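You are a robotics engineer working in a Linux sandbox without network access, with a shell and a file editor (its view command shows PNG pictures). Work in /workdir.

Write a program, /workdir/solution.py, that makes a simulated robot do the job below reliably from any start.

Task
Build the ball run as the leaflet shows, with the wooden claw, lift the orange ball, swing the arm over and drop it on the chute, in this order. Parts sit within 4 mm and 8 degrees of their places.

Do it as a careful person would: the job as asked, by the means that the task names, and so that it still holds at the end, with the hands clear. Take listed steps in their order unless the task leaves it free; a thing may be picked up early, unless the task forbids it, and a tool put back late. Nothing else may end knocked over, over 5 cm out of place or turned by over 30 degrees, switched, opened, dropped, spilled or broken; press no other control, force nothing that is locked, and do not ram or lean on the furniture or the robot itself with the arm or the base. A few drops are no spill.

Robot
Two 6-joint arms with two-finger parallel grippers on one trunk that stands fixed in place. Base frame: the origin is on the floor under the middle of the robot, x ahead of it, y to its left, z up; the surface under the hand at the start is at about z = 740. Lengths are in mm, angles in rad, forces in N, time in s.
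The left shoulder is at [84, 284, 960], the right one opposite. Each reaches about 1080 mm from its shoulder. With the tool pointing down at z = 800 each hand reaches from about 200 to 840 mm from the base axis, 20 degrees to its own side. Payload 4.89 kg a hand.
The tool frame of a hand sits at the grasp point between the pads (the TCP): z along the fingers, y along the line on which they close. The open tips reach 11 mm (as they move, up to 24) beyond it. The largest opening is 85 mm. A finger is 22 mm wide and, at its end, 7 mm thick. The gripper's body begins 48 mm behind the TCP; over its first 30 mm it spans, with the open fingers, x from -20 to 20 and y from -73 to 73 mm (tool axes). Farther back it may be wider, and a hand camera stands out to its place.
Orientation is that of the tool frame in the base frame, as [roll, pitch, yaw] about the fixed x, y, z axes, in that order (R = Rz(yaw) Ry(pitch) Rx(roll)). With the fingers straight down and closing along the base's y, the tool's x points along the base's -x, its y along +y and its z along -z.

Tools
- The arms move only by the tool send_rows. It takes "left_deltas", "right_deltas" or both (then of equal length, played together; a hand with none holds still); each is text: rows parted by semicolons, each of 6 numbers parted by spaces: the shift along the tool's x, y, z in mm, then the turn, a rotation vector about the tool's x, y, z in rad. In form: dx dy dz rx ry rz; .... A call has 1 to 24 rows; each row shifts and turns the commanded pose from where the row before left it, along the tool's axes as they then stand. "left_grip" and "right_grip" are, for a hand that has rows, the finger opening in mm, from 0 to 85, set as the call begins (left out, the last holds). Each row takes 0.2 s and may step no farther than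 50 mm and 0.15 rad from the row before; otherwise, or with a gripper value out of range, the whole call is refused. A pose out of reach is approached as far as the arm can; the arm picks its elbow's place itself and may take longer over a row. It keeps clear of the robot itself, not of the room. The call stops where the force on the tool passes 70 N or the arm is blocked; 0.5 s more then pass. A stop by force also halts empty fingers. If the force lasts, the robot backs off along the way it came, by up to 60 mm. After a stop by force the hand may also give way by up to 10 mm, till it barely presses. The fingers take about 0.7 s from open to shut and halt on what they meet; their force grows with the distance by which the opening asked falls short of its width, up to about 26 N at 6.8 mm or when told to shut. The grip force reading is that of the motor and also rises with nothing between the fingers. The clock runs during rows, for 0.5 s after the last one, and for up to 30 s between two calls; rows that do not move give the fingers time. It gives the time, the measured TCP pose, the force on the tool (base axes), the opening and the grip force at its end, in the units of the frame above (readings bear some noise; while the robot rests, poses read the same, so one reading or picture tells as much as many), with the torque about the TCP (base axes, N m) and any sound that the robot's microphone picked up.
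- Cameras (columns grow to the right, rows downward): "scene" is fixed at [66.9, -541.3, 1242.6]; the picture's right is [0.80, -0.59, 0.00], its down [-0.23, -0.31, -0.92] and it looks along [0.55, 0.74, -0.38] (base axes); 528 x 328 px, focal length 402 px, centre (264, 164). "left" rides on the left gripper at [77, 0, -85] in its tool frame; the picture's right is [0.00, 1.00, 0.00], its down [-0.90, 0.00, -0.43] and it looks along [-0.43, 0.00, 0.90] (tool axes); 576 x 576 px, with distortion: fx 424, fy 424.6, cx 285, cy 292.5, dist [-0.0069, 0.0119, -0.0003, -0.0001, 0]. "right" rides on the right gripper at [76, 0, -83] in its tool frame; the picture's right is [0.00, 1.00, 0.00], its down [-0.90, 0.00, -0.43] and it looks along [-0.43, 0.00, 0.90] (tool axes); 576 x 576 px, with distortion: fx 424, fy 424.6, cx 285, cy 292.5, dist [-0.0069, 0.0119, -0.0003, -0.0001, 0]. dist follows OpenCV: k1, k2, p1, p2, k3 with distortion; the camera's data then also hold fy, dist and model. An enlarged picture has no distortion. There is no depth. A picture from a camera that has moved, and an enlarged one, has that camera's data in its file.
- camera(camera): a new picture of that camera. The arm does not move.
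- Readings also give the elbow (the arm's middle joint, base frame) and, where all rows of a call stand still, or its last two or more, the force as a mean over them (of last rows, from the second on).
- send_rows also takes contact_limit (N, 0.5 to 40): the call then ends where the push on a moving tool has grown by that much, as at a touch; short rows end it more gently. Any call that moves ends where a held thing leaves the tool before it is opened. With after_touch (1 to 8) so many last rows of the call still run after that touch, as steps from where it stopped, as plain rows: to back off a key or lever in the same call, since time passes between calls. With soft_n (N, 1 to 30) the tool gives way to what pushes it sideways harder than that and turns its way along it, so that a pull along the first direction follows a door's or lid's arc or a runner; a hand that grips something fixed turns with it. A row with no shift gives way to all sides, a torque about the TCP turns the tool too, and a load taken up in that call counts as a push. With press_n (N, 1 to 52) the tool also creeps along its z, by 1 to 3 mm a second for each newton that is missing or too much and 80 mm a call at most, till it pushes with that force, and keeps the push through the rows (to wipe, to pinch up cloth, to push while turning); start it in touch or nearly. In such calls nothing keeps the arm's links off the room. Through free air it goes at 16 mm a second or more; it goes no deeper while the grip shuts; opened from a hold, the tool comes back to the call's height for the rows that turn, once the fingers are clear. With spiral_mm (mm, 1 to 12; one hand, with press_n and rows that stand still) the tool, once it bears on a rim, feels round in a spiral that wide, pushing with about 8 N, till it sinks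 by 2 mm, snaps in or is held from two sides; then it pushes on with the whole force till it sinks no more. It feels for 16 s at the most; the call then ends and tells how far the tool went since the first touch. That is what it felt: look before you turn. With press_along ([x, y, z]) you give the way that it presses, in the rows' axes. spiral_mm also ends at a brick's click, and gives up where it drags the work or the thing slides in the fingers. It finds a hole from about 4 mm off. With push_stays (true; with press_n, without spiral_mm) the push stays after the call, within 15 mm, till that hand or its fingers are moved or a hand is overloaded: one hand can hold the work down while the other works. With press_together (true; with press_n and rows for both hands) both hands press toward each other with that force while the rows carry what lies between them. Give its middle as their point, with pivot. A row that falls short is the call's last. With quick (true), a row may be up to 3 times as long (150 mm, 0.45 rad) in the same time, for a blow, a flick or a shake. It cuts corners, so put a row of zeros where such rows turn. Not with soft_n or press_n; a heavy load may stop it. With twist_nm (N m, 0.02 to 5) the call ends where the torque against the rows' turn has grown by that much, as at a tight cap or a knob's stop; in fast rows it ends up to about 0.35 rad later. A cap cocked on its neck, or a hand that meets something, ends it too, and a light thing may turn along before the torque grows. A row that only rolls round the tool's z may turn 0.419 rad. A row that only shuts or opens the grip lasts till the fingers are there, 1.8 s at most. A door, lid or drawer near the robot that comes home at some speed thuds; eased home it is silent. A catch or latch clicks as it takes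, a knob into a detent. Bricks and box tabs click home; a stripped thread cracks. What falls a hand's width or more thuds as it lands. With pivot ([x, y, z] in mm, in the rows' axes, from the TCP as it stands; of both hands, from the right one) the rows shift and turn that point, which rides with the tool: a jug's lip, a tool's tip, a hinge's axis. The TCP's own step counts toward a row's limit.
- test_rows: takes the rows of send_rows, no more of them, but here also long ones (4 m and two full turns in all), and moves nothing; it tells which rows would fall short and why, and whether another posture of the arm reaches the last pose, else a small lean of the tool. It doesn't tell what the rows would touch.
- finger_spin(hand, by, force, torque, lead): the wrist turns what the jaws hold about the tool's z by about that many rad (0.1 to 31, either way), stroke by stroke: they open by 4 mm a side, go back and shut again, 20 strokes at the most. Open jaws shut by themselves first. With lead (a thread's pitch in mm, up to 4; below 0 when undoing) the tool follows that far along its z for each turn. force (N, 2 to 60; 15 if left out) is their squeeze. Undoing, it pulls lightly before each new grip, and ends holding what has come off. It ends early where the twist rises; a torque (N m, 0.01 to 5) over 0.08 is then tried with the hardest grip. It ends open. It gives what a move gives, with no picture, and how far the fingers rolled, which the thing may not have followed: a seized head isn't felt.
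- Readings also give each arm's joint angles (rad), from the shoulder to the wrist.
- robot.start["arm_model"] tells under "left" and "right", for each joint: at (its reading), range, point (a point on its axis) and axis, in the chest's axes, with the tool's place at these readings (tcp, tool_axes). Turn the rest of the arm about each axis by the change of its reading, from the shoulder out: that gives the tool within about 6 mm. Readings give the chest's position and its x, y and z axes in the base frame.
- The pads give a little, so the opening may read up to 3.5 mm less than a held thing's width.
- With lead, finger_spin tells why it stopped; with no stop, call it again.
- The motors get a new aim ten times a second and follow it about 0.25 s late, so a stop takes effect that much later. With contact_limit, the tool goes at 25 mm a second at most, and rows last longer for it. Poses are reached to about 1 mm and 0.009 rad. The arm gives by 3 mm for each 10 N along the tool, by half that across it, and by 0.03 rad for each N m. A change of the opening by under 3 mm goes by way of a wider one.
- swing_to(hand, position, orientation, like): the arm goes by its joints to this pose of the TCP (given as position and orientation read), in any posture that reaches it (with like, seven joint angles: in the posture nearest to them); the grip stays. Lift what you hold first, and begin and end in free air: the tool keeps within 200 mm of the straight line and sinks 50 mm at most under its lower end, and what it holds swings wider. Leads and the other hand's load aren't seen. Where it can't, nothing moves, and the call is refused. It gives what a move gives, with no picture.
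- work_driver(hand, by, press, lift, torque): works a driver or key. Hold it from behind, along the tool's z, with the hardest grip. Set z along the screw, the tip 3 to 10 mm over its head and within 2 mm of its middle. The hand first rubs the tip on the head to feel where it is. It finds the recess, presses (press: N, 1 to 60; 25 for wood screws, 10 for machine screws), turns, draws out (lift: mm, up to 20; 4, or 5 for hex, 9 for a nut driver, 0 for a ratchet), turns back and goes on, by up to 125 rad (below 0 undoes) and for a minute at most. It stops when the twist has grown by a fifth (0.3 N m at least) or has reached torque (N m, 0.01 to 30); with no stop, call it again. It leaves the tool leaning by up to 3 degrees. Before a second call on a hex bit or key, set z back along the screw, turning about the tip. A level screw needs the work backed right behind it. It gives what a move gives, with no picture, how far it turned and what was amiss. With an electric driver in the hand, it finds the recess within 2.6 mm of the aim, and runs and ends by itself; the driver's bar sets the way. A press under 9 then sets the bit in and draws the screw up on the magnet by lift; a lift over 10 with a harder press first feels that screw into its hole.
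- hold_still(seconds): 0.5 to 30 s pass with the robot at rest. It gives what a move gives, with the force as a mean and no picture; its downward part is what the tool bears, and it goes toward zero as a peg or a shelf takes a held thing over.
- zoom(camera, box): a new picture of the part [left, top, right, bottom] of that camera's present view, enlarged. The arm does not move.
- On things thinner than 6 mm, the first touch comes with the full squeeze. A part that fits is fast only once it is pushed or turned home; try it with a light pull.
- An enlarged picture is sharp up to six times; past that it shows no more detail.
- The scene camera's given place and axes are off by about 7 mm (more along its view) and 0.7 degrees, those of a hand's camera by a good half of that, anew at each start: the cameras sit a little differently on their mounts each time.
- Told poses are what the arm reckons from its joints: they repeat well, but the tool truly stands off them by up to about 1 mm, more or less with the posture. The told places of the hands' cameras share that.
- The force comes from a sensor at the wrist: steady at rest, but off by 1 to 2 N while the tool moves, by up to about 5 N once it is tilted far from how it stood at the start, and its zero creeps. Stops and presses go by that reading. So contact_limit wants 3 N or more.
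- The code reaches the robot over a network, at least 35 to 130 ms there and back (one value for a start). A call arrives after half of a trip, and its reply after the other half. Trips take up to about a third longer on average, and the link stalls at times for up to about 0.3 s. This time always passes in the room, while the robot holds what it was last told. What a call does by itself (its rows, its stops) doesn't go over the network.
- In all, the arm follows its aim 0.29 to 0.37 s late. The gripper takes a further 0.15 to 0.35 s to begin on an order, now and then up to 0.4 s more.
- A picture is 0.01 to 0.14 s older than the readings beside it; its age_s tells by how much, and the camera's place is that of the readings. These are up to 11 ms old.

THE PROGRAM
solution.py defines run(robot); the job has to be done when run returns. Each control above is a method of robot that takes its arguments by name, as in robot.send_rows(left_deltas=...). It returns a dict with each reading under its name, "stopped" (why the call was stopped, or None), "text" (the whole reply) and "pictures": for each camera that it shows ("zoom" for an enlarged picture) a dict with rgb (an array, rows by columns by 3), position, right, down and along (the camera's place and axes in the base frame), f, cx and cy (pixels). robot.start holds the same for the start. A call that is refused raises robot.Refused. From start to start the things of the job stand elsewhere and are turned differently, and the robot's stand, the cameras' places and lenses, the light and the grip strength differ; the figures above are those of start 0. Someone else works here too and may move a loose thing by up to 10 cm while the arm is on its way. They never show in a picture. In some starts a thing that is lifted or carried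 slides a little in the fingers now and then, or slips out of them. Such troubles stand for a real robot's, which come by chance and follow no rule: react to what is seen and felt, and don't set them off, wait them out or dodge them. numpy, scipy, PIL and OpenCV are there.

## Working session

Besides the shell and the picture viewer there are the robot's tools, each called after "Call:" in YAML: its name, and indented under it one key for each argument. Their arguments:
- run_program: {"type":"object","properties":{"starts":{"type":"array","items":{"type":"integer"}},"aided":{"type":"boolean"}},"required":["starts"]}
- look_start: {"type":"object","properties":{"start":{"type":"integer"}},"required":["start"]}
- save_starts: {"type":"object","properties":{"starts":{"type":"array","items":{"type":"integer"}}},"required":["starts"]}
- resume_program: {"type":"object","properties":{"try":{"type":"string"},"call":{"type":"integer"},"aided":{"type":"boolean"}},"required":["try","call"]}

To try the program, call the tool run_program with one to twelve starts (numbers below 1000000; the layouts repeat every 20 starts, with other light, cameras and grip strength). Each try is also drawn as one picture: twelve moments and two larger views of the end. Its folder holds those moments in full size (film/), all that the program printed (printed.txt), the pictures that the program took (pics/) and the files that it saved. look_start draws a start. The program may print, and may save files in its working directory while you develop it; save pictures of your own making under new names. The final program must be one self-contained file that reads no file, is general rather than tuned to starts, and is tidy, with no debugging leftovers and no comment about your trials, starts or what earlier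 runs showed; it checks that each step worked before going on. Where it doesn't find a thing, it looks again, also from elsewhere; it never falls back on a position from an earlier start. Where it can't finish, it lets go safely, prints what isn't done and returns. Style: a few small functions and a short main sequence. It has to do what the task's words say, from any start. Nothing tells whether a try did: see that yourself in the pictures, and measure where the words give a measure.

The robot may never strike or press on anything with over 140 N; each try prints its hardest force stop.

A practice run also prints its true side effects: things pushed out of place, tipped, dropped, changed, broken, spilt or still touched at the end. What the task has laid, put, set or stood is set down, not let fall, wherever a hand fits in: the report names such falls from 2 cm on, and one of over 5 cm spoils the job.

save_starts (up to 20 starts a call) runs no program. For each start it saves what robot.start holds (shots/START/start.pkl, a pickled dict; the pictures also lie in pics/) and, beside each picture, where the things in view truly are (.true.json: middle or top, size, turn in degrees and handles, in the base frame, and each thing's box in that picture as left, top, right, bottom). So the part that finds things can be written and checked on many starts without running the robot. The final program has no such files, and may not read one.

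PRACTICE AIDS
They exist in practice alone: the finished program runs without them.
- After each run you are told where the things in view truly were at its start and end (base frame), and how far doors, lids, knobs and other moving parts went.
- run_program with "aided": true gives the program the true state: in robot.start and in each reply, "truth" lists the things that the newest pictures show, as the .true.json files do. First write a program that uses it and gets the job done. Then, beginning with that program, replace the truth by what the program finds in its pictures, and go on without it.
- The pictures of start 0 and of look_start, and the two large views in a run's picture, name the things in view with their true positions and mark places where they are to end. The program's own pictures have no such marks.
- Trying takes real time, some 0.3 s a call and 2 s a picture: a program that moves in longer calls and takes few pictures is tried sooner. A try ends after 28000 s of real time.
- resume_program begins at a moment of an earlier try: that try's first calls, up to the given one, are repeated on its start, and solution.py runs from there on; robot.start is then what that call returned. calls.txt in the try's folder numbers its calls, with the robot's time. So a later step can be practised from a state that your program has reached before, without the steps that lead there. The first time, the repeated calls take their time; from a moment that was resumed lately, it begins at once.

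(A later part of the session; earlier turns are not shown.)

View /tmp/b.png

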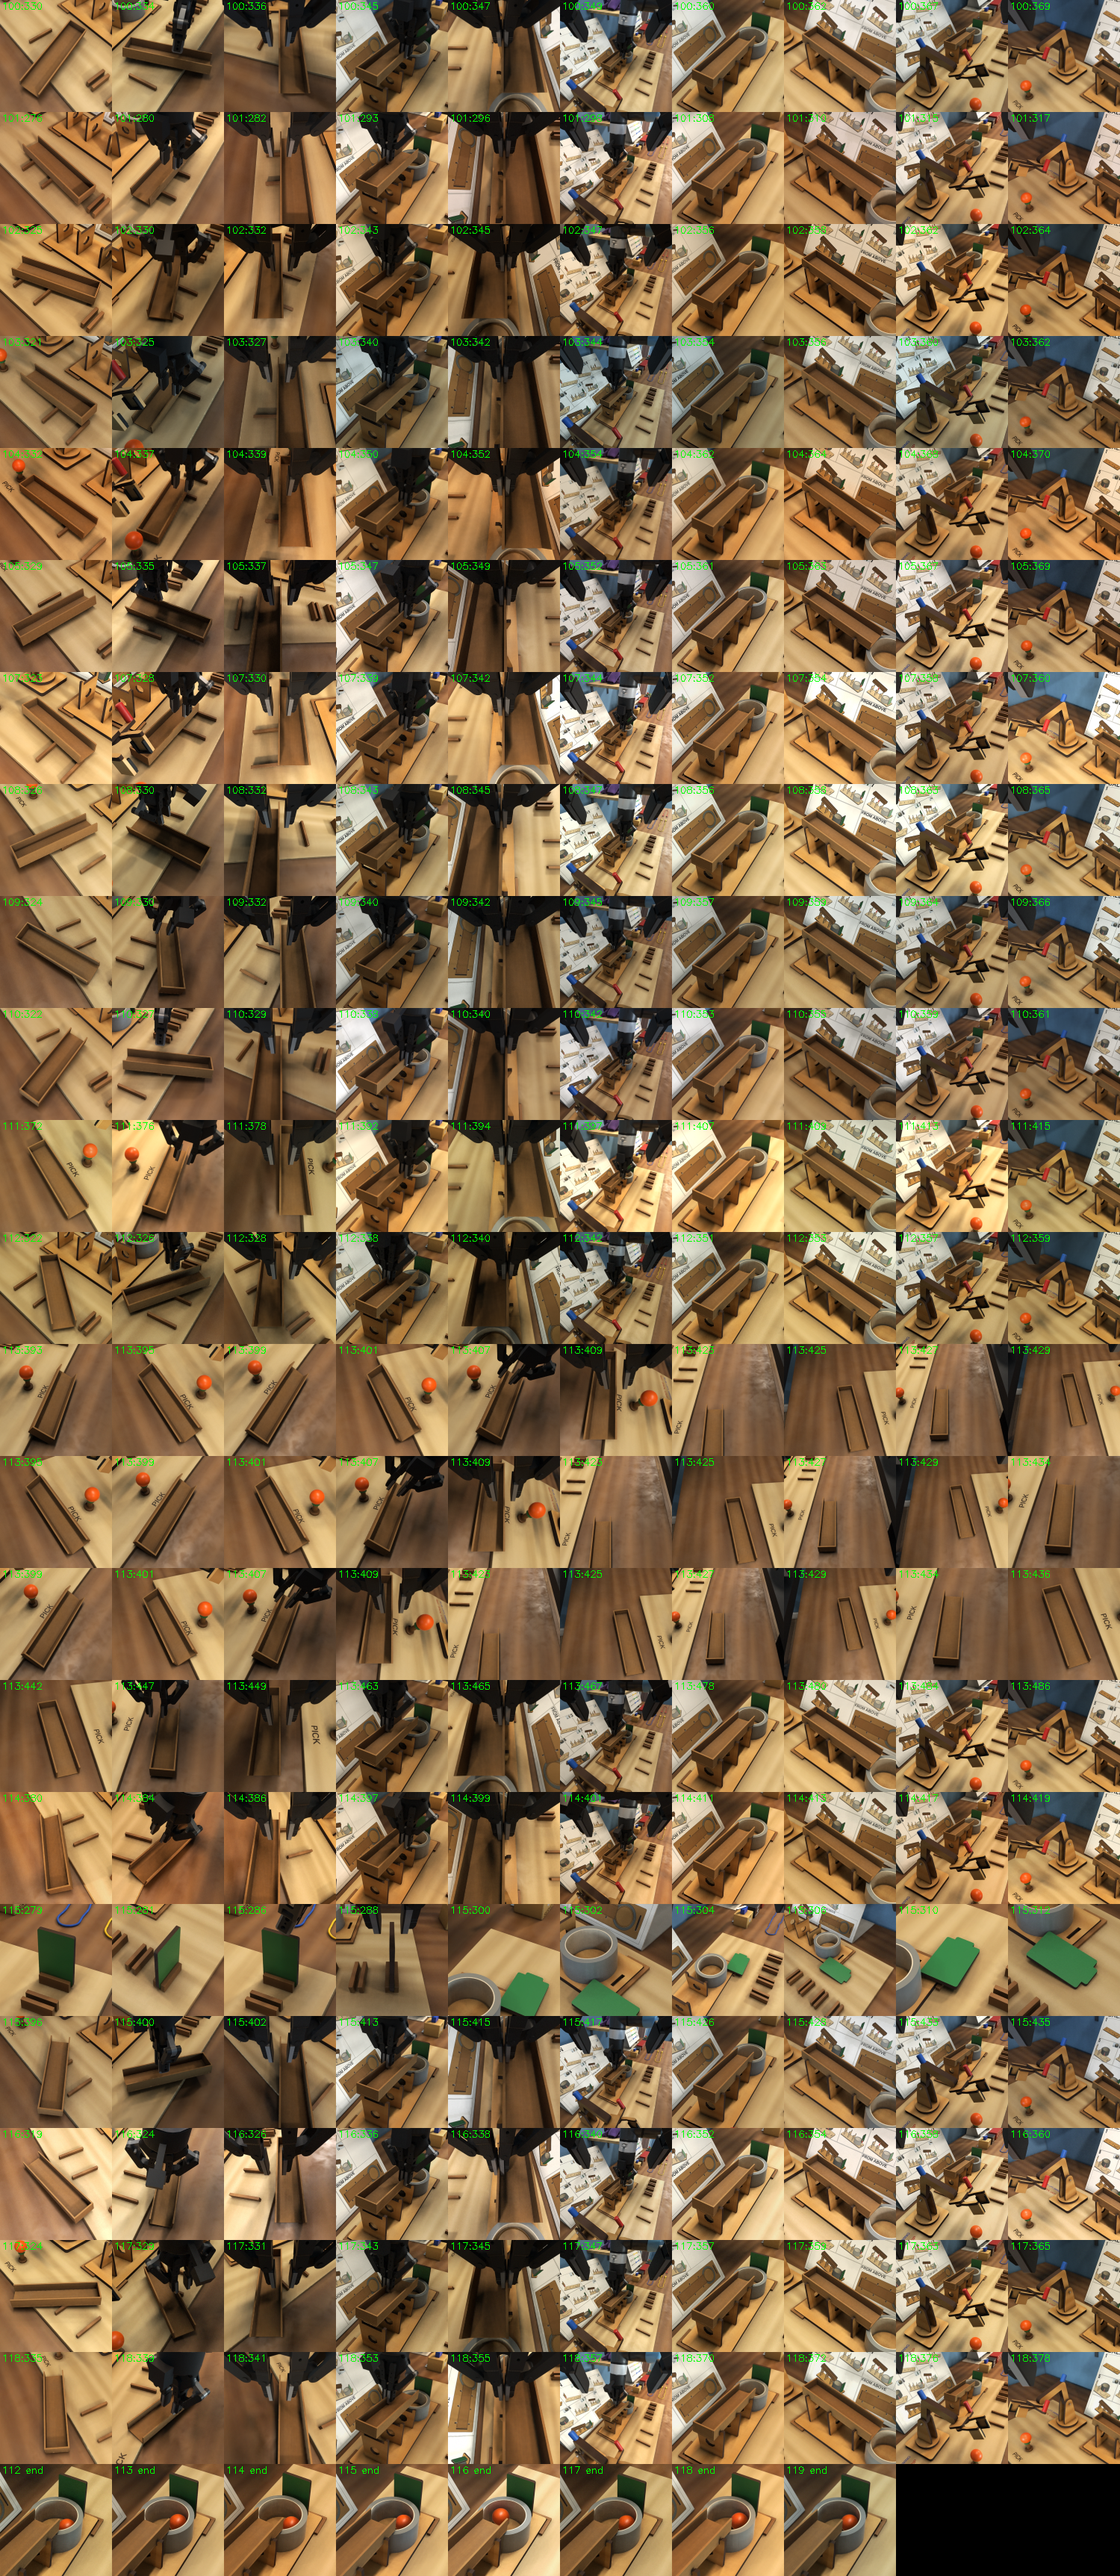

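View /tmp/s113.png

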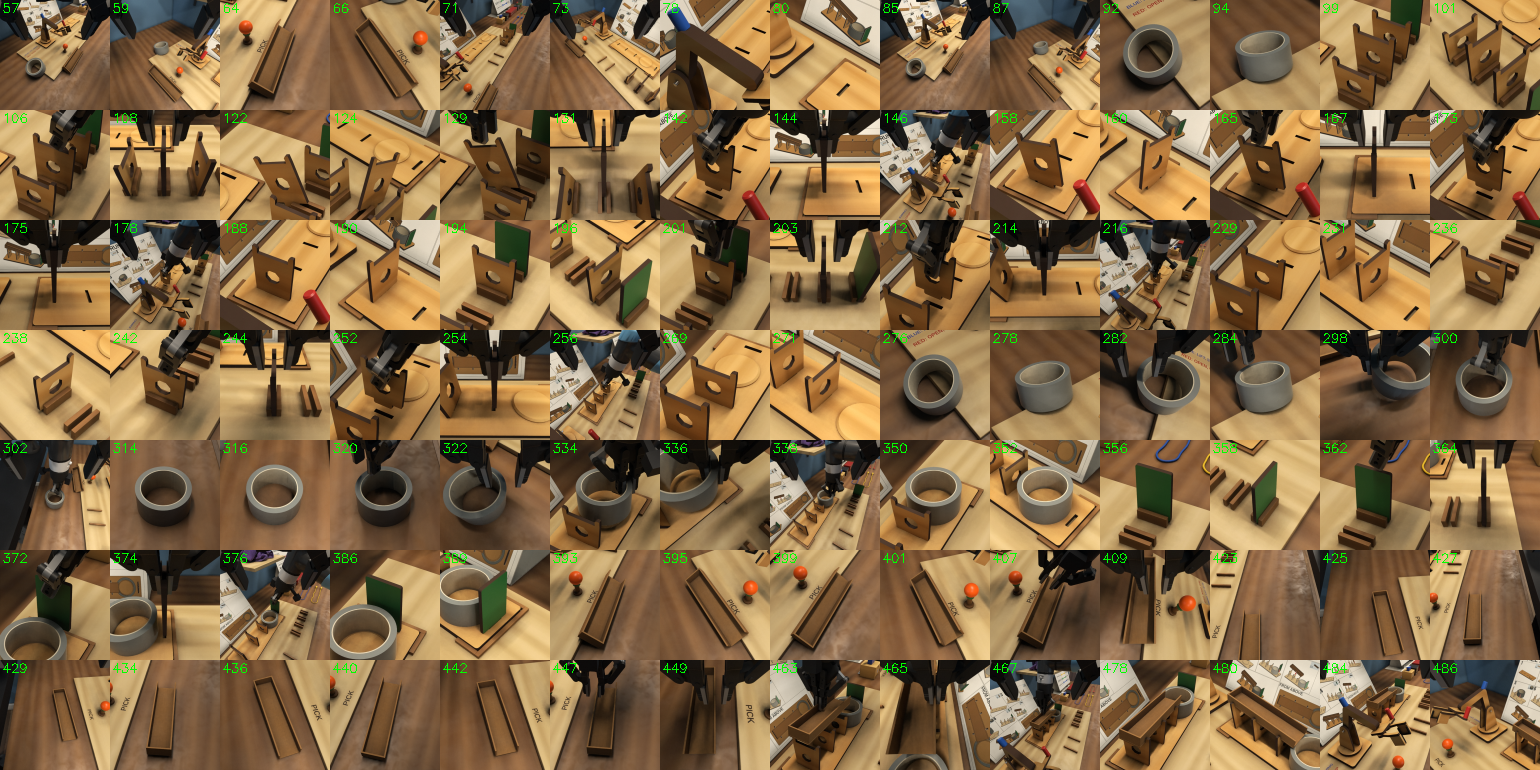

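View /tmp/s114.png

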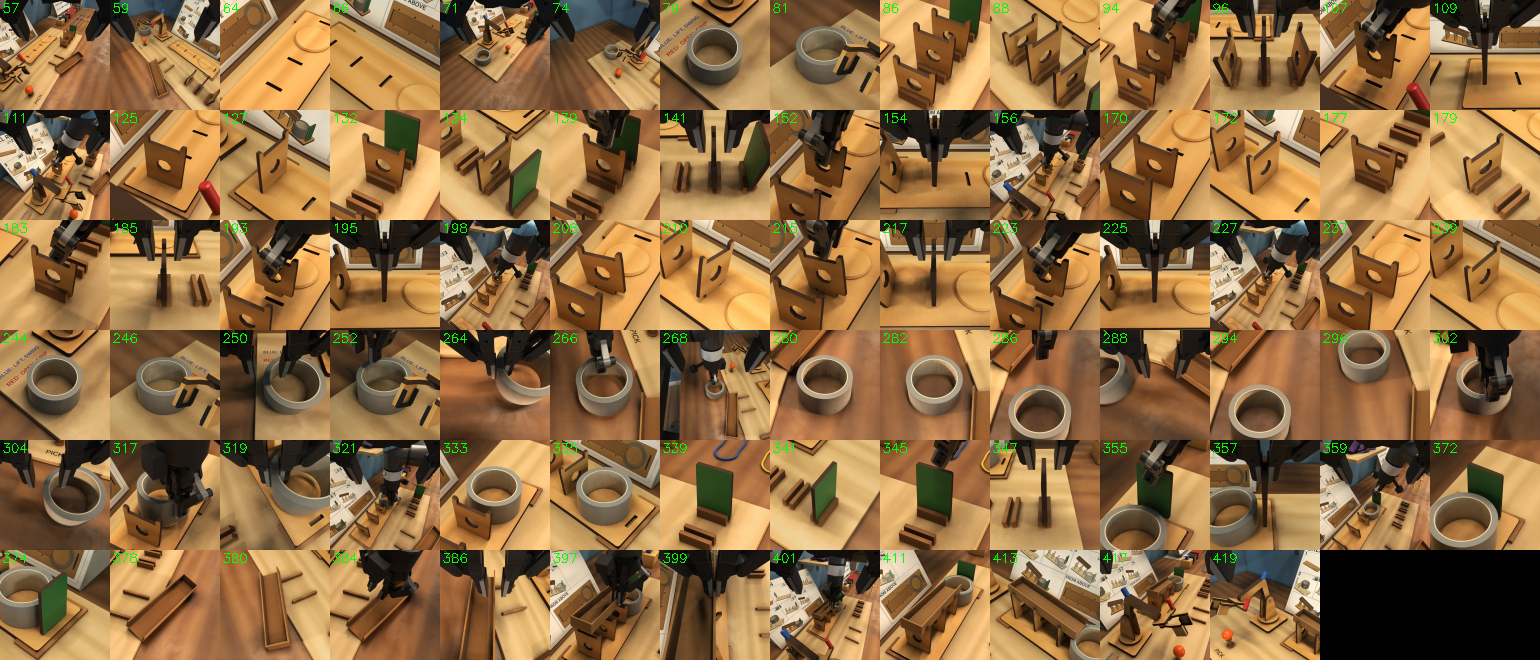

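View /tmp/s115.png

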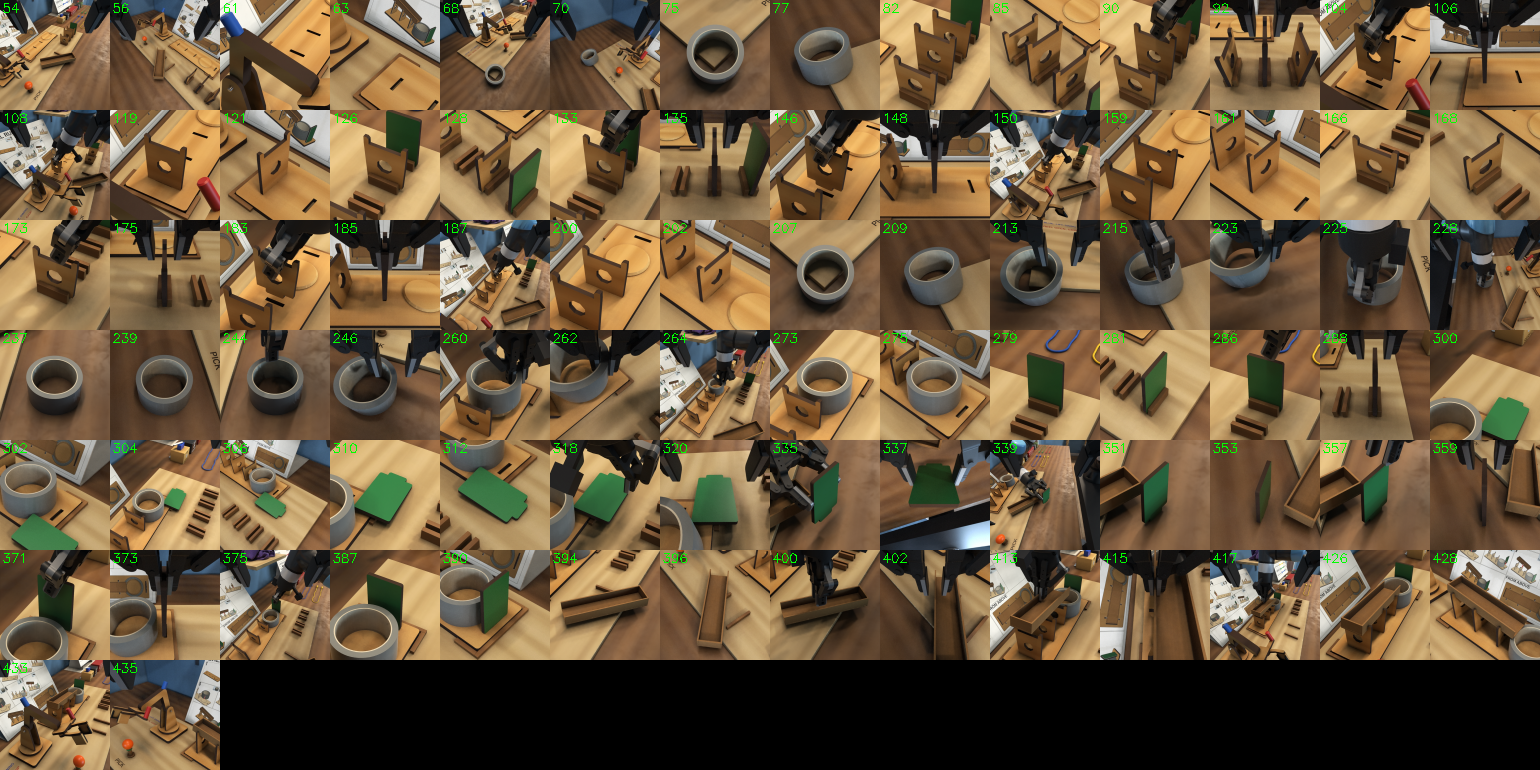

